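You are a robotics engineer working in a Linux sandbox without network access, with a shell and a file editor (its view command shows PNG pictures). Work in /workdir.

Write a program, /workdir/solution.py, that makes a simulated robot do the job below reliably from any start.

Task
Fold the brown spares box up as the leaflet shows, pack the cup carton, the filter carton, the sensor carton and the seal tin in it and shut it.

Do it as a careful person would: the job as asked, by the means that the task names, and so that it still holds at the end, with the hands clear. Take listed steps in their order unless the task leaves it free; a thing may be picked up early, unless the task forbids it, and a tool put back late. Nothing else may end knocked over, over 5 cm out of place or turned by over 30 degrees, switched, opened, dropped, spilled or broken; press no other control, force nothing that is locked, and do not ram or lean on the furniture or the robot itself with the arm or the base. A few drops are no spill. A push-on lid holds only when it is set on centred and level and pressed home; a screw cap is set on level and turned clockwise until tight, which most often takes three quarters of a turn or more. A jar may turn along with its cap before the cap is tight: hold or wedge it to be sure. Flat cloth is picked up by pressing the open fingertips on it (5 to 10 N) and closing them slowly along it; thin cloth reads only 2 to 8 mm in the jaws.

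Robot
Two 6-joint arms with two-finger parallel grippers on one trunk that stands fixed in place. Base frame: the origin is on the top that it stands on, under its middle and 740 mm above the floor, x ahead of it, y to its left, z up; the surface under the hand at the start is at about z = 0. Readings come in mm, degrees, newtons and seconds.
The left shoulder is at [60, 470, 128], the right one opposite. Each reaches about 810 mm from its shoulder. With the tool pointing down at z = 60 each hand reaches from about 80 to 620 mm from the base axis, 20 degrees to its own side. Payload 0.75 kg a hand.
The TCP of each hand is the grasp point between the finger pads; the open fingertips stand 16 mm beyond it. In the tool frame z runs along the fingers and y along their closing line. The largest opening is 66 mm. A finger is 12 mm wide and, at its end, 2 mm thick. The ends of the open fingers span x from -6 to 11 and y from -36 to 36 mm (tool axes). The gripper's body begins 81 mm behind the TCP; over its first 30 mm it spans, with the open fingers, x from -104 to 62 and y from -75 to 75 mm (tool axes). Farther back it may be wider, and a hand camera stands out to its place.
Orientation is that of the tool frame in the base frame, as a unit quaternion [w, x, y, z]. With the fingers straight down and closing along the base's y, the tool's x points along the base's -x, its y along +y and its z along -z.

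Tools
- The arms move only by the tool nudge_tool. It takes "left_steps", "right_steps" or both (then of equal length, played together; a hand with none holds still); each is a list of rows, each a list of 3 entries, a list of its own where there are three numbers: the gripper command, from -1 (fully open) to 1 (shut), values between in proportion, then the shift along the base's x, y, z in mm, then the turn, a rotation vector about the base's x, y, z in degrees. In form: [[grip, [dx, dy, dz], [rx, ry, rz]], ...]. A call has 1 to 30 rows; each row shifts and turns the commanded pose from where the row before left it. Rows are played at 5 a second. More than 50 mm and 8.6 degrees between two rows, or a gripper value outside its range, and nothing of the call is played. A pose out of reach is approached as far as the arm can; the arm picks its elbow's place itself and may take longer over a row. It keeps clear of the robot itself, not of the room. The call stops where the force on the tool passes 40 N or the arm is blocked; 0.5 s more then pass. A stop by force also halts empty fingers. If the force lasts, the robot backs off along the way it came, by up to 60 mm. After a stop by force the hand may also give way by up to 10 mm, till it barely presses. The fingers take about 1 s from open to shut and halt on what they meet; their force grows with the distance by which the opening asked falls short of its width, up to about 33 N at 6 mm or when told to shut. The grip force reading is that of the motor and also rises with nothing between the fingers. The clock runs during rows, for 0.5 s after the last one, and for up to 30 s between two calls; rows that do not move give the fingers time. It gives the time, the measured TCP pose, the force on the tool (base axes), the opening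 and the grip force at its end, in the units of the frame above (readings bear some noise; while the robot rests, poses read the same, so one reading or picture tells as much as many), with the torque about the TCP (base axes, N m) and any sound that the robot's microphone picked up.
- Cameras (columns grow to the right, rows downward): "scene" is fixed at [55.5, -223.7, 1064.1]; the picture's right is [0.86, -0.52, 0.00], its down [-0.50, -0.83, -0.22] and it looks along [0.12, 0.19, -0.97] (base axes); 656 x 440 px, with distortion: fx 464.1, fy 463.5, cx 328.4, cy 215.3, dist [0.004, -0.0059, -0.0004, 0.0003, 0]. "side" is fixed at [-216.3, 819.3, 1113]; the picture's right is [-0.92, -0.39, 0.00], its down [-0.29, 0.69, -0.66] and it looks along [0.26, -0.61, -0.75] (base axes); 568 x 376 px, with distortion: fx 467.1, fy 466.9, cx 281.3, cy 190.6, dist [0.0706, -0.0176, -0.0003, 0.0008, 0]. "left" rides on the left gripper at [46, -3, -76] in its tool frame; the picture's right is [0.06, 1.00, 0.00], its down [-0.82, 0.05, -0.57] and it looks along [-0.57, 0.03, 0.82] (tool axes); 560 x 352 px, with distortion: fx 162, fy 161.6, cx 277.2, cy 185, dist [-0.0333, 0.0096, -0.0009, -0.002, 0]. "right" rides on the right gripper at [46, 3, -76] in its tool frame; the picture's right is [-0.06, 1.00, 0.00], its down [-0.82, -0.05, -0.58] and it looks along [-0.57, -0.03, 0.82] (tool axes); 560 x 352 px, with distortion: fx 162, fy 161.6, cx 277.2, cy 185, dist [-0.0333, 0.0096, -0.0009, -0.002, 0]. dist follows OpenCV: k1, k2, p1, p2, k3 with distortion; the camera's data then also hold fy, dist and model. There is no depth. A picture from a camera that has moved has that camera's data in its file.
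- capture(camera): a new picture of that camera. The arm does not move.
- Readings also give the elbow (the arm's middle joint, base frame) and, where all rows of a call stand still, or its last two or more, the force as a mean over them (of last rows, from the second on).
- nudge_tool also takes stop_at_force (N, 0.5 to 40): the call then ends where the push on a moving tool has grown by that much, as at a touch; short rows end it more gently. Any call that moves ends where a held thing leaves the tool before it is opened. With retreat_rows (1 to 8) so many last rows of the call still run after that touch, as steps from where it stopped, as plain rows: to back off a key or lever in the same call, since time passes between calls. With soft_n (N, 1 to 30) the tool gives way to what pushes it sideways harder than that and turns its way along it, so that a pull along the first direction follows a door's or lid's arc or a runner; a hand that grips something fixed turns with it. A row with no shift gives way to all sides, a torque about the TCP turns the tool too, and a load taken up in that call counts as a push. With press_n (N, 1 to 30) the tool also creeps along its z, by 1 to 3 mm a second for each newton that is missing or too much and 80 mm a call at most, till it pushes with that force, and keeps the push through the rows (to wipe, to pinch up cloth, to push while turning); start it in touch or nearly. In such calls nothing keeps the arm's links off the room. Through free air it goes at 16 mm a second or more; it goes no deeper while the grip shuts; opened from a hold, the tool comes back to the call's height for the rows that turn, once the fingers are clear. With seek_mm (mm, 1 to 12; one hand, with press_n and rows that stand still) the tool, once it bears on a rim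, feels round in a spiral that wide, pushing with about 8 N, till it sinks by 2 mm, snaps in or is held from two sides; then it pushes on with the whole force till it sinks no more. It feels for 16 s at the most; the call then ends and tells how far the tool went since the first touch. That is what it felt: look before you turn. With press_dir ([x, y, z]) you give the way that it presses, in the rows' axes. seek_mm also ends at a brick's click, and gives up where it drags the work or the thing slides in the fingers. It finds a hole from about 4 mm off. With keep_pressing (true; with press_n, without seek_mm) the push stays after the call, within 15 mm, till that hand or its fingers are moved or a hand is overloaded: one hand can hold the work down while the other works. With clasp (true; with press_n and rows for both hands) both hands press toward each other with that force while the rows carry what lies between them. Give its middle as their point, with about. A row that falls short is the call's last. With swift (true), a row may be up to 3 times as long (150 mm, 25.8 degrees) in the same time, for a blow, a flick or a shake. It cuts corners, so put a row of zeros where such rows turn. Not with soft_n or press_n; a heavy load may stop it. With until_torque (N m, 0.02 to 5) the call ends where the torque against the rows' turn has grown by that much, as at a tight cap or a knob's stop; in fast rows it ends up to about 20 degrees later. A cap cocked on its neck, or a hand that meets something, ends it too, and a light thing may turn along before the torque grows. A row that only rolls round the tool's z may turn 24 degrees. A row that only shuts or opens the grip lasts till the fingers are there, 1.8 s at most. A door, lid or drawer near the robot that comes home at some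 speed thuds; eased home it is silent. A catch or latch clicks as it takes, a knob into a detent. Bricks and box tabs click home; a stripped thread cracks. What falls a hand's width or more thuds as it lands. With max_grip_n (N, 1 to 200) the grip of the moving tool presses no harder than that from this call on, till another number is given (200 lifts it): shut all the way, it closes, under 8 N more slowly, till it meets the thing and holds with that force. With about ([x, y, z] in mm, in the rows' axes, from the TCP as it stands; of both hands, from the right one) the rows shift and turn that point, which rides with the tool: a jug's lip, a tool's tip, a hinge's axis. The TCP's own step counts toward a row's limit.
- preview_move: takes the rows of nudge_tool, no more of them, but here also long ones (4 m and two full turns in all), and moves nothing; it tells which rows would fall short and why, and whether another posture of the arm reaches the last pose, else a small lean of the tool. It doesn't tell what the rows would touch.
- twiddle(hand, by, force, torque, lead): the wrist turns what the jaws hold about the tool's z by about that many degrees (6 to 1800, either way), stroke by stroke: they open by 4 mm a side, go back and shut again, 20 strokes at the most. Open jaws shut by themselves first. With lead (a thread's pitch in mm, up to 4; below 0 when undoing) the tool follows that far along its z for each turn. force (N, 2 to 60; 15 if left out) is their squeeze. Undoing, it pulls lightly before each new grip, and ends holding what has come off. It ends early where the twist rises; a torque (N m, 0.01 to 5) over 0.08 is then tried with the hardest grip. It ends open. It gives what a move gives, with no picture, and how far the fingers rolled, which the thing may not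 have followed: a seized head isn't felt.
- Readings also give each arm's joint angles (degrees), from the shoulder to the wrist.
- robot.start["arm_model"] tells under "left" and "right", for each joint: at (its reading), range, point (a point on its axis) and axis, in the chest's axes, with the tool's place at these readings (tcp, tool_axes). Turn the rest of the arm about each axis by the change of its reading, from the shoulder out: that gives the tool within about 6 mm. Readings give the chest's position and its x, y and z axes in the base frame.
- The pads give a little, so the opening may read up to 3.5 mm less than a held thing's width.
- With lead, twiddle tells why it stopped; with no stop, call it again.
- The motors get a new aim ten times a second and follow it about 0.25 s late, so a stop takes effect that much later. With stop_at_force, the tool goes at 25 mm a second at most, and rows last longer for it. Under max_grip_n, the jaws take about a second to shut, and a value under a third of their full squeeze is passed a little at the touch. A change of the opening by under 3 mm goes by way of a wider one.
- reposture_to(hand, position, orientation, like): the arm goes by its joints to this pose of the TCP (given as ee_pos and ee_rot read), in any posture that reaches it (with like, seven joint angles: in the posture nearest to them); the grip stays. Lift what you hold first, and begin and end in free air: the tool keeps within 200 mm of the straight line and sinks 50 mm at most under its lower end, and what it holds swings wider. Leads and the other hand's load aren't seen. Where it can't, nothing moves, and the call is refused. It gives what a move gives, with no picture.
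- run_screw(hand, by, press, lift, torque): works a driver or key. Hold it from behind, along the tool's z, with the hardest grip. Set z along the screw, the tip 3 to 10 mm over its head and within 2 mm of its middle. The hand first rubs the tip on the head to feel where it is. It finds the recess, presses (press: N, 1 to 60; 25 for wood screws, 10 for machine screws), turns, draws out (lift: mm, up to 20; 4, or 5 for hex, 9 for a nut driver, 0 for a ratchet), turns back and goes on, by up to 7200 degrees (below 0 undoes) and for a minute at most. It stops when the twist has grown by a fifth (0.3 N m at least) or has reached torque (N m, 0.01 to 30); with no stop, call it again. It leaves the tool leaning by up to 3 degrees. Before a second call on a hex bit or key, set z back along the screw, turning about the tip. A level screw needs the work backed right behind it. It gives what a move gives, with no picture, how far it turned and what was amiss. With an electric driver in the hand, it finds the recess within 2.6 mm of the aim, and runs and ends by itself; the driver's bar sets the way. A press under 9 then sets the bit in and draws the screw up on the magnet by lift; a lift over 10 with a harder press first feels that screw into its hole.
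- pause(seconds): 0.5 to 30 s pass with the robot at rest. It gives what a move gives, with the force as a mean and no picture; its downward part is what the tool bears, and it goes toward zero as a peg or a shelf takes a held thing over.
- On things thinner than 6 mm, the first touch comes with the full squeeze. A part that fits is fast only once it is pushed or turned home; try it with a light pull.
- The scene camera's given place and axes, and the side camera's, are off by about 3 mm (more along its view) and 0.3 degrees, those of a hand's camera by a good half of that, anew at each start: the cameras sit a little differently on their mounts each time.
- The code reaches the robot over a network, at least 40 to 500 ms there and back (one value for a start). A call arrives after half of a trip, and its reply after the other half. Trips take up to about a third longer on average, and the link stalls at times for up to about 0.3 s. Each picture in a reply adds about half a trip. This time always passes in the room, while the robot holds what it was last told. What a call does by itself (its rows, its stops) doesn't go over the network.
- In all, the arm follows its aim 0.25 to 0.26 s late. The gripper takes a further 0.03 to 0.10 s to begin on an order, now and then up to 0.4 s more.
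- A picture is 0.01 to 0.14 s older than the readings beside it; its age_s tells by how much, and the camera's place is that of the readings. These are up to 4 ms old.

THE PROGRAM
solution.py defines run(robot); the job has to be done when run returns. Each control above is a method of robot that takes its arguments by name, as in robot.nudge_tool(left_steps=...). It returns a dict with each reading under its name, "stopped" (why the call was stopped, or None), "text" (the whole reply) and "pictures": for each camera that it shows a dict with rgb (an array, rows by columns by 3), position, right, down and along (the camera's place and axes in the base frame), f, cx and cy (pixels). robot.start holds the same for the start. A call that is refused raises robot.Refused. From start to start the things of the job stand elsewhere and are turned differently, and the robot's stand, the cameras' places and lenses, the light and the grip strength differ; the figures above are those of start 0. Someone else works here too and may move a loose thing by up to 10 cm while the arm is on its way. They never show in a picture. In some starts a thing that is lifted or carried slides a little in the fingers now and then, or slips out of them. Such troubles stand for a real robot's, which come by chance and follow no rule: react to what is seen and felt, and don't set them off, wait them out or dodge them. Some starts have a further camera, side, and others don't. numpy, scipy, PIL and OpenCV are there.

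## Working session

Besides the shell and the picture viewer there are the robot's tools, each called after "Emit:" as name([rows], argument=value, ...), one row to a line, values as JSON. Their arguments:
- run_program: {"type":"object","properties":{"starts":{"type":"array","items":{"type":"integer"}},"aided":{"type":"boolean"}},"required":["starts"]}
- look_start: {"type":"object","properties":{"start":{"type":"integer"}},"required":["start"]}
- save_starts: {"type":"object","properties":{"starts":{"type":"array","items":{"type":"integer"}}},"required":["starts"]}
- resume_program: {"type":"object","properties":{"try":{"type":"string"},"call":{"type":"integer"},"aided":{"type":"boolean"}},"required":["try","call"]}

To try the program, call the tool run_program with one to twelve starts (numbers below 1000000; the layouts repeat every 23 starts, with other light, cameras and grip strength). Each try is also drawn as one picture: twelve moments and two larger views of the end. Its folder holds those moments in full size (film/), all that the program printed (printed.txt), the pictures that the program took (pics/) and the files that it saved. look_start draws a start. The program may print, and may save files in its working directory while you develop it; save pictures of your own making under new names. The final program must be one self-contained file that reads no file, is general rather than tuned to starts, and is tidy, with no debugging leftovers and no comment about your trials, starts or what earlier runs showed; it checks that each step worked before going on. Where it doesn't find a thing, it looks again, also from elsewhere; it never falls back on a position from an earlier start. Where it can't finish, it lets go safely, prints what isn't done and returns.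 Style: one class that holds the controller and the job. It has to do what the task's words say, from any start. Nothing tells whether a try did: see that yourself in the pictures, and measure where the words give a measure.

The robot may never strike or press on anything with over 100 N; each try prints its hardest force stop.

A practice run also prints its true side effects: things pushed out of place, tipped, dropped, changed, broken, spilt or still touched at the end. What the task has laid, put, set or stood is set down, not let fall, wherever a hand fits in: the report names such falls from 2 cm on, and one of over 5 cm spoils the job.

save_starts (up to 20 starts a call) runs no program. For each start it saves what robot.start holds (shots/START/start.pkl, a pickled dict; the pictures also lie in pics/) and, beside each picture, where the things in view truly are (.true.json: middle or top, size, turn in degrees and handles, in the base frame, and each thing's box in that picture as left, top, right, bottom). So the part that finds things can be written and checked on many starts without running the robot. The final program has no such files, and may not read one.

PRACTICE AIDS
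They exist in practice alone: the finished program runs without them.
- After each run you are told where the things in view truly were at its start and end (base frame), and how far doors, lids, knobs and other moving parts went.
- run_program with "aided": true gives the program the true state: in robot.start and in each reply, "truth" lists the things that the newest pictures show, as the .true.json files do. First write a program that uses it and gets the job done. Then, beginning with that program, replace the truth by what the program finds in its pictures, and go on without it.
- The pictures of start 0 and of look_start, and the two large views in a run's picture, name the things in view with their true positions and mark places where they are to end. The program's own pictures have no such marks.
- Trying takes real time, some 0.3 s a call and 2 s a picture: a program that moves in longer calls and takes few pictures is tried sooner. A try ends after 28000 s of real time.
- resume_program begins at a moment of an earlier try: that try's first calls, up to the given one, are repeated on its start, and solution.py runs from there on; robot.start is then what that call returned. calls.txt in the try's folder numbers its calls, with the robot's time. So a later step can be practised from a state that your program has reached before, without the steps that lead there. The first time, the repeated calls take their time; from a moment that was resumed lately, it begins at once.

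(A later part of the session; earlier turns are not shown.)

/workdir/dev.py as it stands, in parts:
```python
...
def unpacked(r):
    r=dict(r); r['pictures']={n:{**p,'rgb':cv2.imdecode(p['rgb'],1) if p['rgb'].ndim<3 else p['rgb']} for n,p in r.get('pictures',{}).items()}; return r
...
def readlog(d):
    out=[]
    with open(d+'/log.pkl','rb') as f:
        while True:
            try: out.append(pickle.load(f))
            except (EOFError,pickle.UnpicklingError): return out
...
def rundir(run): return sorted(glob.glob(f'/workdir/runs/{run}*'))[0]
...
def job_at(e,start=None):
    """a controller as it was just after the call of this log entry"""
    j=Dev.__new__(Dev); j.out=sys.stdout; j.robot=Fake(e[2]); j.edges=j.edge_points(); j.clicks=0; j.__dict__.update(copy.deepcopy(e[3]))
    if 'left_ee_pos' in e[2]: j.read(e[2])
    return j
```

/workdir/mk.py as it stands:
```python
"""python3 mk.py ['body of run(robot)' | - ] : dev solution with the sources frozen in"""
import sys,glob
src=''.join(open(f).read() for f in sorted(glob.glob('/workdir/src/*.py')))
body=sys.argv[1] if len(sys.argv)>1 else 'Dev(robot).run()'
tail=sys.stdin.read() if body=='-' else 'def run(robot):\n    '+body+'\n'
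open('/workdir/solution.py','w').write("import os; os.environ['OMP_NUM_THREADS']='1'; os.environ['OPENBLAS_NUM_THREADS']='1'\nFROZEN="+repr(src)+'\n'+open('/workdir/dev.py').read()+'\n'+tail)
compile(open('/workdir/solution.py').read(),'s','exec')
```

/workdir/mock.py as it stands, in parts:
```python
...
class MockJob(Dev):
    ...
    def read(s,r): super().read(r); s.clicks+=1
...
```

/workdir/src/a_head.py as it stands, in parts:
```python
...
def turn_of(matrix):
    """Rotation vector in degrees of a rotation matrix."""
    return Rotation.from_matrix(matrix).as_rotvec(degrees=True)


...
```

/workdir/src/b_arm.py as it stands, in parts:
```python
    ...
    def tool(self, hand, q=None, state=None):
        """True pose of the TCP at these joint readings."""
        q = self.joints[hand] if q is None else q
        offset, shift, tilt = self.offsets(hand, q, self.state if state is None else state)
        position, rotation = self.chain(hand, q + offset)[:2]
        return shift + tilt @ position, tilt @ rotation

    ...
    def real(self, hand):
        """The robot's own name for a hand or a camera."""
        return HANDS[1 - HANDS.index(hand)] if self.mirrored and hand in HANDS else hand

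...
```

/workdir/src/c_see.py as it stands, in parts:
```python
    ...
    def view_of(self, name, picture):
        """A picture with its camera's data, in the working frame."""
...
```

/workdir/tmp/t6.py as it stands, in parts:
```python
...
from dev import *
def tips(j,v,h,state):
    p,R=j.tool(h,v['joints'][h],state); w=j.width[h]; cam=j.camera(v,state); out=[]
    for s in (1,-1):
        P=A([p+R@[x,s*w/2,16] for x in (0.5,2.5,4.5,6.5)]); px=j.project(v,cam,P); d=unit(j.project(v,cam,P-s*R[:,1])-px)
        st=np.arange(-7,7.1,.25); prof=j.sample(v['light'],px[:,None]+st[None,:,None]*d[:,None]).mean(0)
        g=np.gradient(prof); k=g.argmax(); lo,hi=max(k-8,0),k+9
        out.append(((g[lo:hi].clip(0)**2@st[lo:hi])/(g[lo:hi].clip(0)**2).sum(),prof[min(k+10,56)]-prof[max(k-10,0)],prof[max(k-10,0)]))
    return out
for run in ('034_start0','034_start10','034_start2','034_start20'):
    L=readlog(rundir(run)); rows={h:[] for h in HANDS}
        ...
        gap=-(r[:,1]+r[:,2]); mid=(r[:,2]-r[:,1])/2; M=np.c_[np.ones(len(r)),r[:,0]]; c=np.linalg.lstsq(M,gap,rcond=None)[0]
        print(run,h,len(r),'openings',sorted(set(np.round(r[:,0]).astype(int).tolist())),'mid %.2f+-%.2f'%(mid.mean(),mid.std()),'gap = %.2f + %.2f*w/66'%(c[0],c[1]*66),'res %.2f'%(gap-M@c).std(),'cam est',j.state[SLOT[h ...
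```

```bash
cd /workdir; cat >> tmp/t6.py <<'EOF'
print()
for run in ('034_start20',):
    L=readlog(rundir(run))
    for c,e in enumerate(L):
        if e[0]=='capture' and e[1]['camera']=='left':
            e=e[:2]+(unpacked(e[2]),)+e[3:]; j=job_at(e); h='left'; v=j.view_of(h,e[2]['pictures'][h])
            t=tips(j,v,h,j.state*0); print(c,j.width[h],j.grip[h].__round__(1),v['position'].round(2).tolist(),turn_of(v['rotation']).round(2).tolist(),np.round(t,1).tolist(),'y.z',j.tool(h)[1][2,1].round(2))
print(e[2]['pictures'][h]['right'],e[2]['pictures'][h]['position'])
EOF
python3 tmp/t6.py | tail -n +10
```

```text
8 66.2 66.0 [48.13, -1.46, -76.01] [-27.94, -26.39, 83.62] [[-2.0, 101.0, 36.4], [1.5, 129.0, 26.9]] y.z -0.41
10 66.2 66.0 [46.74, -3.04, -76.08] [-28.05, -26.49, 83.65] [[0.3, 142.7, 30.0], [-0.9, 116.6, 33.8]] y.z 0.0
12 66.2 66.0 [46.39, -3.18, -76.36] [-28.18, -26.49, 83.7] [[0.0, 111.7, 26.7], [-1.1, 102.3, 41.1]] y.z 0.33
47 50.0 50.0 [46.94, -3.31, -75.54] [-28.13, -26.53, 83.65] [[0.8, 109.3, 27.7], [-1.3, 76.6, 34.1]] y.z -0.0
57 52.0 52.0 [47.0, -3.05, -76.65] [-28.04, -26.44, 83.59] [[-0.1, 158.6, 20.1], [-0.9, 53.0, 33.1]] y.z 0.82
60 66.0 66.0 [46.66, -3.03, -75.59] [-28.2, -26.56, 83.55] [[0.3, 119.7, 33.2], [-0.6, 126.8, 34.9]] y.z -0.14
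70 36.5 36.6 [46.51, -3.47, -77.21] [-28.2, -26.5, 83.57] [[0.3, 86.4, 34.6], [-1.6, 98.2, 43.4]] y.z -0.13
73 49.6 50.0 [47.92, -3.51, -75.54] [-28.14, -26.53, 83.7] [[1.3, 85.5, 35.2], [-1.4, 129.9, 36.6]] y.z -0.0
85 52.0 52.0 [46.26, -3.17, -76.5] [-28.15, -26.48, 83.67] [[0.1, 76.4, 45.1], [-0.6, 155.7, 32.8]] y.z -0.81
88 66.2 66.0 [46.89, -3.24, -75.81] [-28.11, -26.49, 83.62] [[0.6, 127.5, 24.4], [-1.0, 98.2, 32.0]] y.z 0.14
98 36.7 36.6 [46.29, -3.26, -76.72] [-28.17, -26.61, 83.55] [[0.4, 94.1, 33.6], [-1.4, 84.9, 37.7]] y.z 0.13
101 29.9 30.0 [46.85, -2.17, -76.45] [-28.11, -26.59, 83.46] [[-0.9, 106.9, 35.0], [0.8, 65.6, 47.7]] y.z -0.03
110 30.3 30.0 [46.97, -3.22, -76.38] [-28.07, -26.65, 83.8] [[1.0, 69.1, 33.3], [-1.4, 89.4, 41.2]] y.z 0.04
156 29.9 30.0 [46.8, -3.15, -76.34] [-28.08, -26.53, 83.64] [[0.5, 127.0, 34.0], [-0.9, 61.0, 46.7]] y.z 0.0Traceback (most recent call last):
  File "/workdir/tmp/t6.py", line 31, in <module>
    print(e[2]['pictures'][h]['right'],e[2]['pictures'][h]['position'])
          ~~~~~~~~~~~~~~~~^^^
KeyError: 'left'
```

```bash
cd /workdir; cat > tmp/t7.py <<'EOF'
import sys; sys.path.insert(0,'/workdir')
from dev import *
src=open('tmp/t6.py').read(); exec(src[src.index('def tips'):src.index('for run in')])
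for run in ('034_start0','034_start10','034_start2','034_start20'):
    L=readlog(rundir(run)); rows={h:[] for h in HANDS}; mount={}
    for e in L:
        if e[0]=='capture' and e[1]['camera'] in HANDS:
            e=e[:2]+(unpacked(e[2]),)+e[3:]; j=job_at(e); h=j.real(e[1]['camera']); v=j.view_of(h,e[2]['pictures'][e[1]['camera']])
            if h not in mount:
                k=job_at(e); k.read(L[0][2]); m=k.view_of(h,unpacked(L[0][2])['pictures'][e[1]['camera']]); mount[h]=(m['position'],m['rotation'])
            v['position'],v['rotation']=mount[h]
            if j.width[h]<12 or abs(j.width[h]-j.grip[h])>2: continue
            z=j.state*0; (a,ca,da),(b,cb,db)=tips(j,v,h,z)
            if min(ca,cb)>60: rows[h].append((j.width[h],a,b))
    for h in HANDS:
        r=A(rows[h]); 
        if len(r)<3: continue
        gap=-(r[:,1]+r[:,2]); mid=(r[:,2]-r[:,1])/2; M=np.c_[np.ones(len(r)),r[:,0]]; c=np.linalg.lstsq(M,gap,rcond=None)[0]
        print(run,h,len(r),mount[h][0],'mid %.2f+-%.2f'%(mid.mean(),mid.std()),'gap = %.2f + %.2f*w/66'%(c[0],c[1]*66),'res %.2f'%(gap-M@c).std(),'gap50 %.2f'%(c[0]+50*c[1]),np.round(r[:,0]).astype(int).tolist()[:9])
print(L[8][2].keys())
EOF
python3 tmp/t7.py
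```

```text
034_start0 left 7 [ 46.9  -3.4 -76.3] mid -0.23+-0.04 gap = -1.33 + 5.89*w/66 res 0.10 gap50 3.13 [66, 66, 66, 50, 50, 50, 50]
034_start0 right 3 [ 45.2   2.9 -76.3] mid 2.14+-0.02 gap = 0.00 + 2.36*w/66 res 0.02 gap50 1.79 [66, 66, 66]
034_start10 left 22 [ 46.8  -2.8 -76.2] mid 0.66+-0.49 gap = 0.35 + 1.25*w/66 res 1.03 gap50 1.29 [66, 66, 66, 50, 66, 37, 50, 52, 50]
034_start2 left 8 [ 47.   -3.9 -76.3] mid -3.86+-0.04 gap = -0.16 + -1.15*w/66 res 0.19 gap50 -1.03 [66, 36, 50, 66, 36, 30, 30, 66]
034_start2 right 6 [ 46.    2.5 -76. ] mid -2.07+-0.03 gap = 0.00 + -2.80*w/66 res 0.07 gap50 -2.12 [66, 66, 66, 30, 30, 30]
034_start20 left 12 [ 46.8  -2.4 -76.1] mid 0.62+-0.08 gap = -0.15 + 0.78*w/66 res 0.21 gap50 0.45 [66, 66, 66, 50, 66, 36, 50, 52, 66]
034_start20 right 4 [ 46.5   1.5 -76.2] mid -2.63+-0.03 gap = -0.37 + 0.23*w/66 res 0.01 gap50 -0.20 [66, 66, 66, 30]
dict_keys(['stopped', 'text', 'taken', 'truth', 'pictures'])
```

```bash
cd /workdir; python3 show.py 034_start10 182 204 | cut -c1-150; python3 show.py 034_start10 238 247 | cut -c1-150; python3 show.py 034_start2 259 274 | cut -c1-150
```

```text
182 fold_front13 r [45.7 -113.4 70.3] err[-4 -2 1] F[-8 -13 -1] w0.0 box[209 92 3 0] front=57 rim=7 inner=6 s+=90 fe+=88 be+=80 fe-=83 be-=80
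183 fold_front13 r [46.4 -103.3 78.5] err[-4 -2 0] F[-9 -13 -1] w19.3 box[209 92 3 0] front=72 fe-=86
184 fold_front13 r [49.7 -90.2 79.6] err[0 0 3] F[-7 -13 1] w50.2 box[209 92 3 0] front=88 fe+=90 fe-=89
185 fold_front13 r [50.9 -65.7 64.6] err[1 1 4] F[-7 -15 4] w63.3 box[209 92 3 0] front=91 rim=33 inner=13 fe-=94
186 fold_front13 r [50.6 -50.8 45.1] err[1 0 5] F[-6 -16 5] w56.5 box[209 92 3 0] rim=66 s-=85 fe-=98
187 fold_front13 r [46.3 -51.4 30.1] err[-4 0 1] F[-4 -14 4] w48.5 box[209 92 3 0] rim=97 inner=11 s-=90 fe-=93
188 fold_front13 r [46.2 -58.7 22.3] err[-4 -3 -2] F[-6 -11 2] w46.4 box[209 92 3 0] inner=32 fe-=91
189 fold_front13 r [47.7 -64.2 15.] err[-2 -5 -5] F[-8 -14 -1] w37.2 box[209 92 3 0] inner=54
190 fold_front13 r [47.9 -63.5 16.3] err[-2 -2 -1] F[-10 -16 -1] w28.0 box[209 92 3 0] inner=60 fe-=90
191 fold_front15.lock_front4 r [46.6 -62.4 17.] err[-2 7 -2] F[11 26 -5] w21.7 box[207 93 2 0] front=89 rim=96 inner=64
192 fold_front15.lock_front6 r [46.3 -62.6 17.3] err[-2 7 -2] F[11 25 -4] w21.5 box[207 92 2 1]
193 fold_front15.lock_front10 r [46.8 -63.1 19.] err[-1 -1 0] F[6 12 -5] w19.1 box[208 94 2 1] rim=88 inner=74
194 fold_front15.lock_front10 r [47.3 -63.5 20.6] err[-1 0 2] F[-9 -24 0] w18.7 box[208 94 2 0]
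195 fold_front15.lock_front10 r [52.4 -63.6 22.6] err[4 0 4] F[-10 -30 0] w17.5 box[211 94 4 0] rim=78 inner=90 s-=89
196 fold_front15.lock_front10 r [51.7 -64.4 24.4] err[4 -1 5] F[8 12 -2] w12.2 box[211 95 3 0] rim=70 inner=106
197 fold_front15.lock_front10 r [49.4 -65.2 24.2] err[1 -1 5] F[-8 -21 3] w10.2 box[210 96 3 0]
198 fold_front15.lock_front10 r [49.3 -65.5 23.7] err[1 0 5] F[-8 -26 2] w11.1 box[210 96 3 0] front=90 inner=108
199 fold_front15.lock_front10 r [49. -63.9 25.] err[1 2 6] F[7 14 -3] w11.8 box[210 96 2 0] rim=67
200 fold_front15.lock_front10 r [48.2 -65.8 24.5] err[0 -2 5] F[-8 -23 4] w9.2 box[209 95 2 0] rim=70
201 fold_front15.lock_front10 r [48.6 -66.3 23.7] err[0 -1 5] F[-8 -25 5] w9.6 box[209 96 2 0] inner=110
202 fold_front15.lock_front10 r [48.4 -64.1 25.3] err[0 2 6] F[7 13 -1] w12.2 box[209 96 2 0] rim=66
203 fold_front15.lock_front10 r [47.7 -65.7 24.5] err[0 -2 5] F[-8 -23 4] w9.3 box[209 96 2 0] rim=70
204 fold_front15.lock_front10 r [48. -66.1 23.9] err[0 0 5] F[-10 -27 5] w9.5 box[209 96 2 0]
238 fold_front13 r [50.6 -67.2 9.1] err[1 -8 -11] F[-7 -18 0] w36.1 box[203 99 2 0]
239 fold_front13 r [52.5 -67.7 10.3] err[3 -6 -7] F[-8 -22 -1] w26.8 box[203 99 2 0]
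240 fold_front15.lock_front4 r [49.7 -66. 24.7] err[-3 7 6] F[8 23 -1] w15.7 box[203 99 2 0]
241 fold_front15.lock_front6 r [49.9 -65.6 24.8] err[-3 8 6] F[0 4 -4] w8.5 box[203 99 2 0]
242 fold_front15.lock_front10 r [49.7 -63.9 25.7] err[-3 2 7] F[2 6 1] w12.0 box[203 99 2 0] rim=73 inner=106
243 fold_front15.lock_front10 r [50.2 -64.8 24.5] err[-3 -1 5] F[-10 -29 8] w8.9 box[203 100 2 0] rim=80 inner=100 CLICK
244 fold_front15.lock_front13 r [50. -65.2 24.4] err[0 0 0] F[10 18 -7] w8.9 box[203 100 2 0]
245 fold_front16.release3 l [93.1 21. 18.7] err[-2 2 0] F[7 -5 -5] w30.2 box[200 98 3 0]
246 fold_front16.release4 l [95.3 45.3 65.3] err[0 0 -1] F[7 -9 -3] w30.2 box[199 98 3 0]
247 fold_front17.withdraw2.travel34 l [78.7 89.3 282.2] err[3 -4 2] F[8 -10 9] w30.2 box[199 98 3 0]
259 fold_front13 r [47.1 -51.9 37.6] err[-3 -1 -3] F[-2 -11 3] w54.9 box[202 97 -3 0] front=89 rim=83 s-=88 fe+=90
260 fold_front13 r [45.4 -51.7 26.] err[-5 -1 -4] F[-3 -10 4] w48.1 box[202 97 -3 0] front=90 rim=98 inner=20 s-=91 fe-=92
261 fold_front13 r [45.4 -60.6 16.2] err[-5 -5 -8] F[-4 -10 3] w45.0 box[202 97 -3 0] inner=43 fe-=90
262 fold_front13 r [47. -64. 13.1] err[-3 -5 -7] F[-5 -12 3] w36.2 box[202 96 -3 0] inner=58
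263 fold_front13 r [47.3 -62.4 13.5] err[-3 -1 -3] F[-4 -11 2] w28.0 box[201 95 -3 0] inner=60
264 fold_front15.lock_front4 r [47. -63.7 14.3] err[0 5 -5] F[7 25 -1] w19.9 box[201 96 -3 1] front=89 rim=84 inner=81
265 fold_front15.lock_front6 r [46.9 -68.4 14.9] err[0 0 -4] F[5 18 -4] w8.6 box[201 97 -3 1] rim=71 inner=110
266 fold_front15.lock_front10 r [46.7 -66.6 16.3] err[-1 2 -3] F[7 21 -11] w14.1 box[201 96 -3 1] rim=66 inner=108
267 fold_front15.lock_front10 r [44.8 -70. 15.4] err[-3 -3 -4] F[-6 -21 3] w8.3 box[199 95 -3 0] rim=73
268 fold_front15.lock_front10 r [44.6 -69.9 15.5] err[-3 0 -3] F[-6 -21 4] w8.3 box[199 95 -3 0] front=90 rim=76 inner=104
269 fold_front15.lock_front10 r [44.6 -66.8 17.7] err[-3 3 -1] F[4 20 -9] w17.3 box[199 95 -3 1] rim=71 inner=108
270 fold_front15.lock_front10 r [44.7 -69.8 16.9] err[-3 -3 -2] F[-7 -23 7] w8.9 box[198 95 -3 0] rim=83 inner=98 CLICK
271 fold_front15.lock_front13 r [44.9 -69.6 16.6] err[0 0 0] F[6 13 0] w9.5 box[198 95 -3 0]
272 fold_front16.release3 l [92.7 15.9 24.] err[-2 0 4] F[8 -6 -5] w29.4 box[196 100 -3 6] back=-2 be+=73
273 fold_front16.release4 l [95. 43.4 70.6] err[1 0 2] F[5 -6 -3] w29.4 box[196 100 -3 6]
274 fold_front17.withdraw2.travel34 l [68.5 100. 280.9] err[2 -7 0] F[1 0 -6] w29.4 box[196 101 -2 6] be-=81
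```

```bash
cd /workdir; grep -v "choose" runs/034_start20/out.txt | tail -12 | cut -c1-170;  python3 show.py 034_start20 157 180 | cut -c1-150; python3 show.py 026 168 184 2>&1| tail -20 | cut -c1-150
```

```text
[147]   done fe- 79/81
[147] STEP 8 fold_front t 346 box [205.7  95.7   1.5]
[153]   look r [-2.   0.4 -0.2] moved 1 cpu 0.2 dbox [ 3.6 -1.   0.3] be+ 77/81
[156]   look l [-0.3 -0.7  0.7] moved 0 cpu 0.2 dbox [ 3.4 -1.1  0.2] be+ 76/81
[165]   look r [ 3.6 -7.1  0.4] moved 7 cpu 0.6 dbox [ 3.2 -0.9 -0.6] fe+ 78/87 be+ 76/81
[171] STOP stopped in row 5 (right hand): the held thing left the tool; the commanded pose is now the measured one [('fold_front', 13), ('move', 4)]
[172] STOP stopped in row 1 (right hand): the held thing left the tool; the commanded pose is now the measured one [('fold_front', 13), ('move', 4)]
[190] TROUBLE the tabs of the inner wall did not click
[193] TROUBLE the right hand cannot reach [ 68.  62.  11.   1. 115.  71.]
[194] TROUBLE the right hand cannot reach [ 68.  63.  11.   1. 115.  71.]
[195] TROUBLE the right hand cannot reach [ 67.  63.  11.   1. 115.  70.]
[197] END t 451 dbox [ 4.2 -9.9 -0.6] be+ 76/81
157 fold_front4.tip_box8 l [98.5 16.7 23.9] err[2 0 1] F[-7 9 1] w29.9 box[202 97 1 0] s+=84 fe+=80 be+=81 be-=81
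158 fold_front4.tip_box9 l [98.9 12.9 24.9] err[2 -4 2] F[0 4 3] w2.1 box[205 96 1 0] s+=90
159 fold_front4.tip_box11 l [95.6 23.6 66.4] err[-1 0 1] F[9 -11 -4] w2.1 box[202 102 2 10] back=2 s+=85
160 fold_front5 r [53.3 -150.1 9.3] err[3 0 2] F[-7 -16 6] w0.0 box[204 109 1 10] fe-=81
161 fold_front6 l [97.2 19.3 24.6] err[1 2 2] F[3 0 19] w2.4 box[202 103 1 0] front=19 rim=10 inner=9 back=0 s+=90
162 fold_front7 r [50.5 -120.4 55.7] err[1 2 0] F[-7 -11 0] w0.0 box[202 104 1 0] front=44 fe+=87
166 fold_front13 r [51.6 -110.6 70.2] err[2 1 1] F[-6 -12 -1] w0.0 box[202 104 1 0] front=58 rim=8 inner=7 fe-=83
167 fold_front13 r [50.1 -99.9 77.5] err[0 1 -1] F[-7 -12 -2] w19.8 box[202 104 1 0] front=74 rim=6 inner=5 fe+=89 fe-=86
168 fold_front13 r [50.1 -89.2 77.6] err[0 1 1] F[-7 -13 2] w49.9 box[202 104 0 0] front=89 fe-=89
169 fold_front13 r [50. -64.5 60.6] err[0 2 0] F[-4 -15 4] w63.9 box[202 104 0 0] front=91 rim=37 inner=13 s+=91 fe+=92 s-=81 fe-=95
170 fold_front13 r [49.3 -49.5 38.2] err[-1 1 -2] F[-5 -14 4] w56.9 box[202 104 0 0] rim=76 inner=11 fe+=90 s-=87 fe-=98
171 fold_front13 r [47.1 -50.6 24.7] err[-3 0 -5] F[-1 -1 0] w48.9 box[202 105 0 0] rim=97 inner=18 s-=90 fe-=90 STOP
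172 fold_front13 l [96. 14.5 24.6] err[0 3 2] F[-3 -1 -1] w1.8 r [46.5 -50.5 25.2] err[-3 1 -4] F[0 1 1] w48.8 box[202 105 0 0] STOP
173 fold_front13 l [96. 14.9 24.5] err[0 3 1] F[5 -4 14] w1.8 r [47.6 -49.6 24.9] err[-2 2 -5] F[0 -3 1] w48.2 box[202 105 0 0] front=89
174 fold_front13 r [48.8 -54. 32.1] err[-1 2 8] F[-8 -10 2] w46.1 box[202 107 0 0] front=87 rim=94 inner=21
175 fold_front13 r [49.7 -56.1 29.6] err[0 3 10] F[-8 -11 3] w37.3 box[202 106 0 0] rim=97 inner=31
176 fold_front13 r [52.6 -59. 30.] err[3 3 13] F[-9 -16 2] w27.7 box[202 105 1 0] front=88 inner=42
177 fold_front15.lock_front4 r [53.1 -63.1 31.6] err[0 2 13] F[7 22 1] w15.7 box[202 106 0 1] inner=62
178 fold_front15.lock_front6 r [54.3 -62.8 34.2] err[2 2 15] F[1 6 -1] w14.8 box[202 106 0 0] front=90 inner=60
179 fold_front15.lock_front10 r [54.7 -62.9 35.4] err[2 0 16] F[3 7 1] w14.0 box[202 107 0 0] rim=94 inner=65
180 fold_front15.lock_front10 r [55.1 -61.8 34.8] err[2 1 16] F[-11 -29 5] w14.4 box[202 108 0 0]
Traceback (most recent call last):
  File "/workdir/show.py", line 11, in <module>
    o,Y=j.box_pose(); line=f"{c} {'.'.join(f'{n}{l}' for n,l in e[4] if n not in ('move','attempt'))[-34:]} "
                                                                ~^^^
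IndexError: tuple index out of range
```

```bash
cd /workdir; wc src/*.py dev.py mk.py mock.py show.py; cat src/a_head.py src/b_arm.py
```

```text
   151   1037   7170 src/a_head.py
   231   1672  13737 src/b_arm.py
   279   1917  16420 src/c_see.py
    82    755   5701 src/c_zfind.py
   185   1320  11222 src/d_room.py
   122    696   6614 src/d_zseat.py
   196   1235  10904 src/e_fold.py
   160   1048   9564 src/f_lid.py
   147    805   7550 src/g_job.py
   132    564   8267 dev.py
     7     40    564 mk.py
    79    313   5132 mock.py
    16    121   1278 show.py
  1787  11523 104123 total
"""Folds the brown spares box as its leaflet shows, packs the four spares in it and shuts it.

Everything is worked out in a frame in which the lid of the flat blank points to the left arm;
where it points to the right arm, readings, pictures and commands are mirrored.
Box frame: origin under the middle of the floor, x across the box, y toward the lid, z up.
"""
import re
from collections import namedtuple
from itertools import product

import cv2
import numpy as np
from scipy.ndimage import map_coordinates
from scipy.spatial.distance import cdist
from scipy.spatial.transform import Rotation

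HANDS = ("left", "right")
OTHER = {"left": "right", "right": "left"}
SIGN = {"left": -1, "right": 1}
MIRROR = np.diag([1.0, -1.0, 1.0])
FLANGE = np.array([[0.0, 0.0, 1.0], [0.0, 1.0, 0.0], [-1.0, 0.0, 0.0]])
LIMITS = np.radians([[-170, 170], [-50, 66], [24, 174], [-170, 170], [14, 122], [-170, 170]])
SLACK = np.radians([3.0, 3.0, 4.0, 4.0, 7.0, 4.0])
UPRIGHT = np.radians([0.0, 0.0, 90.0, 0.0, 80.0, 0.0])
REST = np.radians([52.0, -6.0, 84.0, 0.0, 95.0, 0.0])
OPENING = 66.0
TIP = np.array([3.4, 0.0, 16.0])
STIFFNESS = np.array([115.0, 360.0, 290.0, 60.0, 140.0, 30.0])
LAG = np.array([[0.2, -0.05, 0.2, 0.2, 0.2, 0.25], [-0.2, -0.75, -0.95, -0.2, -0.4, -0.1]])

# Balls (x, y, z, radius) in the tool frame that enclose a finger, from its inner face, and the rest of the hand.
FINGER = np.array([[3, 2, 11, 5], [2, 4, 0, 9], [0, 9, -20, 14], [0, 15, -42, 21], [0, 16, -64, 23]], float)
PALM = np.array([[x, y, -92, 22] for x in (-22, 17) for y in (-57, -20, 20, 57)]
                + [[50, 0, -84, 16], [-60, 0, -118, 30], [-95, 0, -124, 32]]
                + [[0, 0, z, 40] for z in (-130, -165, -200)], float)
CARD = 3.0
TABLE = np.array([175.0, 184.0, 168.0])
SPARES = {"cup carton": (56.0, 38.0, 22.0), "sensor carton": (52.0, 32.0, 20.0),
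          "filter carton": (54.0, 34.0, 20.0), "seal tin": (42.0, 42.0, 19.0)}
BERTHS = {"cup carton": (42.0, 24.0), "sensor carton": (42.0, -23.0), "filter carton": (-42.0, 24.0), "seal tin": (-42.0, -21.0)}
TRAY = 4.0
LEANS = [(closing, across) for across in (0, 8, 16) for closing in (-1, 1)]

# stage of the work: (best place of the box, the yaws that it may have, points of the box frame that a hand sweeps over)
SEATS = {"flat": ((205.0, 95.0), range(-10, 11, 2), []), "lid": ((190.0, 20.0), range(0, 3, 2), []),
         "far wing": ((190.0, 20.0), range(0, 25, 2), [(325.0, 222.0, 210.0)])}

# name: (parent, first end of the crease, second end, the rest of the outline), all on the flat blank.
# Going from the first end to the second, the panel lies to the left, so a positive turn lifts it.
PANELS = {
    "floor": (None, (-96.5, -71.5), (96.5, -71.5), [(96.5, 71.5), (-96.5, 71.5)]),
    "front": ("floor", (97.0, -71.5), (-97.0, -71.5), [(-97.0, -120.0), (97.0, -120.0)]),
    "rim": ("front", (93.5, -120.0), (-93.5, -120.0), [(-93.2, -126.7), (93.2, -126.7)]),
    "inner": ("rim", (93.2, -126.7), (-93.2, -126.7), [(-90.5, -172.0), (90.5, -172.0)]),
    "back": ("floor", (-96.0, 71.5), (96.0, 71.5), [(96.0, 119.5), (-96.0, 119.5)]),
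    "lid": ("back", (-92.0, 119.5), (92.0, 119.5), [(92.0, 252.8), (-92.0, 252.8)]),
    "flap": ("lid", (-87.0, 252.8), (87.0, 252.8), [(75.0, 292.5), (-75.0, 292.5)]),
    "side+": ("floor", (96.5, 68.5), (96.5, -68.5), [(144.7, -68.5), (144.7, 68.5)]),
    "front ear+": ("side+", (142.3, -68.5), (100.0, -68.5), [(100.0, -128.3), (132.5, -128.3), (142.3, -107.0)]),
    "back ear+": ("side+", (100.0, 68.5), (142.3, 68.5), [(142.3, 103.0), (133.5, 123.5), (100.0, 123.5)]),
    "wing+": ("lid", (92.0, 244.5), (92.0, 125.5),
              [(101.0, 128.5), (112.0, 139.0), (123.0, 153.0), (132.5, 168.0), (132.5, 229.5)]),
}
PANELS.update({
    name[:-1] + "-": (parent.replace("+", "-"), (-b[0], b[1]), (-a[0], a[1]), [(-x, y) for x, y in rest[::-1]])
    for name, (parent, a, b, rest) in PANELS.items() if name.endswith("+")})
CREASES = [name for name in PANELS if name != "floor"]

# Layout of the estimated state. An arm: joint offsets, shift and turn of its foot, sag of three
# joints, shift and turn of its camera. A fixed camera: shift and turn. The box: x, y, yaw. (mm, degrees)
SPREAD = {
    "left": [1.0, 1.0, 1.0, 3.0, 2.0, 2.0, 3.0, 3.0, 1.5, 0.4, 0.4, 0.2, 0.3, 0.4, 0.2, 1.5, 1.5, 1.5, 0.2, 0.2, 0.2],
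    "scene": [3.0, 3.0, 5.0, 0.35, 0.35, 0.35],
    "box": [100.0, 100.0, 30.0],
}
SPREAD.update(right=SPREAD["left"], side=SPREAD["scene"], **{name: [0.3] for name in CREASES})
WANDER = [0.3] * 6 + [1.0] * 3 + [0.0] * 12
SLOT = {}
for _name, _spread in SPREAD.items():
    _first = sum(len(v) for v in SLOT.values())
    SLOT[_name] = np.arange(_first, _first + len(_spread))


def turn(vector):
    """Rotation matrix of a rotation vector in degrees."""
    return cv2.Rodrigues(np.radians(np.asarray(vector, float)))[0]


def turn_of(matrix):
    """Rotation vector in degrees of a rotation matrix."""
    return Rotation.from_matrix(matrix).as_rotvec(degrees=True)


def about(axis, angle):
    """Rotation matrix about the x, y or z axis (0, 1, 2) by an angle in radians."""
    c, s = np.cos(angle), np.sin(angle)
    if axis == 0:
        return np.array([[1, 0, 0], [0, c, -s], [0, s, c]])
    if axis == 1:
        return np.array([[c, 0, s], [0, 1, 0], [-s, 0, c]])
    return np.array([[c, -s, 0], [s, c, 0], [0, 0, 1]])


def unit(vector):
    vector = np.asarray(vector, float)
    return vector / (np.linalg.norm(vector, axis=-1, keepdims=True) + 1e-12)


def aim(along, closing):
    """Tool orientation with the fingers along one direction and their closing line nearest another."""
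    z = unit(along)
    y = unit(closing - np.dot(closing, z) * z)
    return np.array([np.cross(y, z), y, z]).T


def lean(across, along, closing):
    """Orientation of a tool that points down, its body leaning toward +x and +y by these angles."""
    return aim([-np.tan(np.radians(across)), -np.tan(np.radians(along)), -1.0], np.asarray(closing, float))


Stop = namedtuple("Stop", "point rotation finger opening push", defaults=[(0.0, 0.0, 0.0)])


class Trouble(Exception):
    """A step that cannot be carried out."""


class BoxJob:
    """The controller of both arms, the estimate of where everything is, and the job itself."""

    def __init__(self, robot):
        self.robot = robot
        self.mirrored = False
        spread = np.concatenate([SPREAD[name] for name in SLOT])
        self.state = np.zeros(len(spread))
        self.cover = np.diag(spread ** 2)
        self.joints, self.width, self.force = {}, {}, {}
        self.order, self.goal = {}, {}
        self.grip = {hand: OPENING for hand in HANDS}
        self.way = {hand: np.zeros(6) for hand in HANDS}
        self.lead = {hand: np.zeros(6) for hand in HANDS}
        self.lag = {hand: LAG.copy() for hand in HANDS}
        self.pushing = {hand: np.zeros(3) for hand in HANDS}
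        self.clicks = 0
        self.holding = {}
        self.gains = {}
        self.leaflet = None
        self.spares = {}
        self.fixed = [name for name in ("scene", "side") if name in robot.start["pictures"]]
        self.edges = self.edge_points()
        self.read(robot.start)

    # ------------------------------------------------------------------ kinematics

    @staticmethod
    def chain(hand, q):
        """Nominal pose of the TCP, with a point on each joint's axis and the axes."""
        s = SIGN[hand]
        shoulder = np.array([60.0, -470.0 * s, 128.0])
        r1 = about(2, s * q[0])
        r2 = r1 @ about(1, q[1])
        r3 = r2 @ about(1, q[2] - np.pi / 2)
        r4 = r3 @ about(0, s * q[3])
        r5 = r4 @ about(1, q[4])
        elbow = shoulder + r2 @ [60.0, 0.0, 300.0]
        wrist = elbow + 300.0 * r3[:, 0]
        points = np.array([shoulder, shoulder, elbow, wrist, wrist, wrist])
        axes = np.array([s * r1[:, 2], r1[:, 1], r1[:, 1], s * r3[:, 0], r4[:, 1], s * r5[:, 0]])
        return wrist + 200.0 * r5[:, 0], r5 @ about(0, s * q[5]) @ FLANGE, points, axes

    @staticmethod
    def inverse(hand, position, rotation, near):
        """Nominal joint angles for a pose of the TCP, with the wrist as near as may be to the given angles."""
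        s = SIGN[hand]
        wrist = position - 200.0 * rotation[:, 2] - [60.0, -470.0 * s, 128.0]
        upper, crank = np.hypot(60.0, 300.0), np.arctan2(60.0, 300.0)
        bend = np.arccos(np.clip((wrist @ wrist - upper ** 2 - 300.0 ** 2) / (600.0 * upper), -1.0, 1.0))
        waist = np.arctan2(wrist[1], wrist[0])
        lift = (np.arctan2(np.hypot(wrist[0], wrist[1]), wrist[2]) - crank
                - np.arctan2(300.0 * np.sin(bend), upper + 300.0 * np.cos(bend)))
        m = (about(2, waist) @ about(1, lift + bend + crank - np.pi / 2)).T @ rotation @ FLANGE.T
        options = [np.array([s * waist, lift, bend + crank, s * np.arctan2(k * m[1, 0], -k * m[2, 0]),
                             k * np.arccos(np.clip(m[0, 0], -1.0, 1.0)), s * np.arctan2(k * m[0, 1], k * m[0, 2])])
                   for k in (1, -1)]
        return min(options, key=lambda q: np.abs(q - near)[3:].sum())

    def moments(self, hand, q):
        """Lever of the arm's weight about each joint, as a share of what it is at full stretch."""
        position, rotation, points, axes = self.chain(hand, q)
        palm = position - 110.0 * rotation[:, 2]
        lever = np.cross(np.array([palm, (points[2] + points[3]) / 2, points[2]])[:, None] - points, [0, 0, -1.0])
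        lever = (lever * axes).sum(2)
        return np.array([lever[:, 1].sum() / 1450.0, lever[:2, 2].sum() / 540.0, lever[0, 4] / 90.0])

    def offsets(self, hand, q, state):
        mine = state[SLOT[hand]]
        offset = mine[:6].copy()
        offset[[1, 2, 4]] += mine[12:15] * self.moments(hand, q)
        foot = np.array([60.0, -470.0 * SIGN[hand], 0.0])
        rotation = turn(mine[9:12])
        return np.radians(offset), foot + mine[6:9] - rotation @ foot, rotation

    def tool(self, hand, q=None, state=None):
        """True pose of the TCP at these joint readings."""
        q = self.joints[hand] if q is None else q
        offset, shift, tilt = self.offsets(hand, q, self.state if state is None else state)
        position, rotation = self.chain(hand, q + offset)[:2]
        return shift + tilt @ position, tilt @ rotation

    def solve(self, hand, position, rotation, near):
        """Joint readings at which the TCP truly has this pose."""
        q = near
        for _ in range(2):
            offset, shift, tilt = self.offsets(hand, q, self.state)
            q = self.inverse(hand, tilt.T @ (position - shift), tilt.T @ rotation, q + offset) - offset
        return q

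    @staticmethod
    def within_reach(q, slack=0.0):
        return bool(np.all(q > LIMITS[:, 0] - slack * SLACK) and np.all(q < LIMITS[:, 1] + slack * SLACK))

    # ------------------------------------------------------------------ talking to the robot

    def real(self, hand):
        """The robot's own name for a hand or a camera."""
        return HANDS[1 - HANDS.index(hand)] if self.mirrored and hand in HANDS else hand

    def read(self, reply):
        flip = MIRROR if self.mirrored else np.eye(3)
        for hand in HANDS:
            name = self.real(hand)
            rotation = Rotation.from_quat(np.roll(reply[name + "_ee_rot"], -1)).as_matrix()
            q = np.radians(np.delete(reply[name + "_joint angles"], 2))
            position, axes_now, points, axes = self.chain(hand, q)
            slopes = np.vstack([np.cross(axes, position - points).T / 0.1, np.degrees(axes.T) / 0.14, np.degrees(np.eye(6)) / 0.11])
            misses = np.concatenate([(flip @ reply[name + "_ee_pos"] - position) / 0.1,
                                     turn_of(flip @ rotation @ flip @ axes_now.T) / 0.14, np.zeros(6)])
            self.joints[hand] = q + np.linalg.lstsq(slopes, misses, rcond=None)[0]
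            self.width[hand] = reply[name + "_grip_width"]
            self.force[hand] = flip @ reply[name + "_contact_force"]
        self.clicks += reply["text"].count("click")

    def reposture(self, hand, q):
        """Goes to these joint readings by the joints; afterwards the commanded pose is known exactly."""
        flip = MIRROR if self.mirrored else np.eye(3)
        position, rotation = self.chain(hand, q)[:2]
        quaternion = np.roll(Rotation.from_matrix(flip @ rotation @ flip).as_quat(), 1)
        self.read(self.robot.reposture_to(hand=self.real(hand), position=(flip @ position).tolist(),
                                          orientation=quaternion.tolist(),
                                          like=np.insert(np.degrees(q), 2, 0.0).tolist()))
        self.order[hand] = q.copy()
        self.goal[hand] = self.joints[hand].copy()
        self.way[hand] = np.zeros(6)

    def friction(self, hand, q, way):
        """By how much each joint's command has to lead it to keep it moving this way."""
        lag = self.lag[hand].copy()
        lag[:, 1] -= np.array([0.3, 2.45]) * self.moments(hand, q)[0]
        return np.radians(lag[0] * (1 + way) / 2 + lag[1] * (1 - way) / 2)

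    def yielding(self, hand, q, push):
        """By how much each joint's command has to lead it for the fingertips to push with this force."""
        position, rotation, points, axes = self.chain(hand, q)
        torque = np.cross(axes, position + rotation @ TIP - points) @ push / 1000.0
        return torque / STIFFNESS

    def row_for(self, hand, q, opening, push):
        """The robot's rows for one entry of a track, with each joint's command leading it by its friction and by the push."""
        flip = MIRROR if self.mirrored else np.eye(3)
        lead = self.yielding(hand, q, push)
        change = np.degrees(q + lead - self.goal[hand] - self.lead[hand])
        self.way[hand] = np.clip(self.way[hand] + change / 0.06, -1.0, 1.0)
        order = q + lead + self.friction(hand, q, self.way[hand])
        before, after = self.chain(hand, self.order[hand]), self.chain(hand, order)
        shift, twist = flip @ (after[0] - before[0]), turn_of(flip @ after[1] @ before[1].T @ flip)
        parts = int(max(np.linalg.norm(shift) / 49.0, np.linalg.norm(twist) / 8.5)) + 1
        self.goal[hand], self.lead[hand], self.order[hand], self.grip[hand] = q, lead, order, opening
        return [[float(np.clip(1.0 - 2.0 * opening / OPENING, -1.0, 1.0)), (shift / parts).tolist(), (twist / parts).tolist()]] * parts

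    def play(self, tracks, free=False, again=4, **options):
        """Plays tracks of (joint readings, opening, push); moves through free air teach the joints' friction."""
        before_all = dict(self.joints)
        rows, entries = {hand: [] for hand in tracks}, []
        for index in range(max(map(len, tracks.values()))):
            new = {hand: self.row_for(hand, *track[min(index, len(track) - 1)]) for hand, track in tracks.items()}
            count = max(map(len, new.values()))
            for hand, mine in new.items():
                rows[hand] += mine + [[mine[0][0], [0.0] * 3, [0.0] * 3]] * (count - len(mine))
            entries += [index] * count
        for first in range(0, len(entries), 30):
            reply = self.robot.nudge_tool(**{self.real(hand) + "_steps": mine[first:first + 30] for hand, mine in rows.items()}, **options)
            self.read(reply)
            if reply["stopped"] or "out of reach" in reply["text"]:
                self.order = dict(self.joints)
                if not again or "left the tool" not in str(reply["stopped"]):
                    self.goal, self.pushing = dict(self.joints), {hand: np.zeros(3) for hand in HANDS}
                    raise Trouble(reply["stopped"] or "a pose was out of reach")
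                row = re.search(r"row (\d+)", reply["stopped"])
                done = entries[min(first + (int(row[1]) if row else 30), len(entries)) - 1]
                rest = {hand: [(self.goal[hand], self.grip[hand], self.pushing[hand])] for hand in HANDS}
                rest.update({hand: track[min(done, len(track) - 1):] for hand, track in tracks.items()})
                return self.play(rest, False, again - 1, **options)
        for hand in tracks if free else ():
            short = np.degrees(self.goal[hand] - self.joints[hand])
            moved = np.degrees(np.abs(self.joints[hand] - before_all[hand])) > 0.1
            for row, way in enumerate((1, -1)):
                self.lag[hand][row] += 0.6 * np.clip(short, -0.6, 0.6) * (self.way[hand] == way) * (moved | (short * way > 0))

    # ------------------------------------------------------------------ moves

    def box_pose(self, state=None):
        x, y, yaw = (self.state if state is None else state)[SLOT["box"]]
        return np.array([x, y, 0.0]), about(2, np.radians(yaw))

    def place(self, point, rotation, finger=0, opening=0.0):
        """Pose of the TCP that brings a fingertip (+1, -1; 0 for the middle) to a point of the box frame."""
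        origin, yaw = self.box_pose()
        return origin + yaw @ (point - rotation @ (TIP + [0.0, finger * opening / 2, 0.0])), yaw @ rotation

    def fingertip(self, hand, finger=0):
        """Where a fingertip is, in the box frame."""
        origin, yaw = self.box_pose()
        position, rotation = self.tool(hand)
        return yaw.T @ (position + rotation @ (TIP + [0.0, finger * self.width[hand] / 2, 0.0]) - origin)

    def here(self, hand, opening):
        """The stop at which a hand stands."""
        return Stop(self.fingertip(hand), self.box_pose()[1].T @ self.tool(hand, self.goal[hand])[1], 0, opening)

    def wait(self, seconds):
        self.read(self.robot.pause(seconds=seconds))

    def track(self, hand, stops, step=12.0):
        """Rows through stops of (pose, opening, push in the base frame), in straight lines of the fingertips."""
        q, opening, push = self.goal[hand], self.grip[hand], self.pushing[hand]
        position, rotation = self.tool(hand, q)
        rows = []
        for (new_position, new_rotation), new_opening, new_push in stops:
            tip, new_tip = position + rotation @ TIP, new_position + new_rotation @ TIP
            swing = turn_of(new_rotation @ rotation.T)
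            count = int(max(np.linalg.norm(new_tip - tip) / step, np.linalg.norm(swing) / min(6.5, step / 2),
                            abs(new_opening - opening) / 14.0, np.linalg.norm(new_push - push) / 2.5)) + 1
            for share in np.arange(1, count + 1) / count:
                now = turn(swing * share) @ rotation
                q = self.solve(hand, tip + (new_tip - tip) * share - now @ TIP, now, q)
                if not self.within_reach(q, 1.0):
                    raise Trouble(f"the {self.real(hand)} hand cannot reach {np.degrees(q).round()}")
                rows.append((q, opening + (new_opening - opening) * share, push + (new_push - push) * share))
            position, rotation, opening, push = new_position, new_rotation, new_opening, new_push
        self.pushing[hand] = push
        return rows

    def move(self, hand, stops, step=12.0, free=False, **options):
        """Goes through stops of (point, rotation, finger, opening, push), all in the box frame."""
        yaw = self.box_pose()[1]
        stops = [(self.place(*stop[:4]), stop.opening, yaw @ stop.push) for stop in stops]
        self.play({hand: self.track(hand, stops, step)}, free, **options)

    def move_both(self, left, right, step=12.0):
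        """Takes each hand to a stop, both in the same time."""
        yaw = self.box_pose()[1]
        tracks = {hand: self.track(hand, [(self.place(*stop[:4]), stop.opening, yaw @ stop.push)], step)
                  for hand, stop in zip(HANDS, (left, right))}
        count = max(map(len, tracks.values()))
        self.play({hand: [track[index * len(track) // count] for index in range(count)] for hand, track in tracks.items()})

    def swing(self, hand, start, end):
        """Joint readings for the rows that take the joints straight from one posture to another."""
        poses = [self.chain(hand, start + (end - start) * share) for share in np.linspace(0.0, 1.0, 13)]
        count = int(12 * max(max(np.linalg.norm(b[0] - a[0]) / 30.0, np.linalg.norm(turn_of(b[1] @ a[1].T)) / 6.5)
                             for a, b in zip(poses, poses[1:]))) + 1
        return [start + (end - start) * share for share in np.arange(1, count + 1) / count]

    def settle(self, hand, tolerance=0.7, tries=3):
        """Corrects what friction has left of the last move through free air."""
        wanted = self.goal[hand]
        for _ in range(tries):
            (position, rotation), (aim_position, aim_rotation) = self.tool(hand), self.tool(hand, wanted)
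            if np.linalg.norm(position + rotation @ TIP - aim_position - aim_rotation @ TIP) < tolerance:
                break
            self.goal[hand] = self.joints[hand]
            self.play({hand: [(wanted, self.grip[hand], np.zeros(3))]}, free=True)
```

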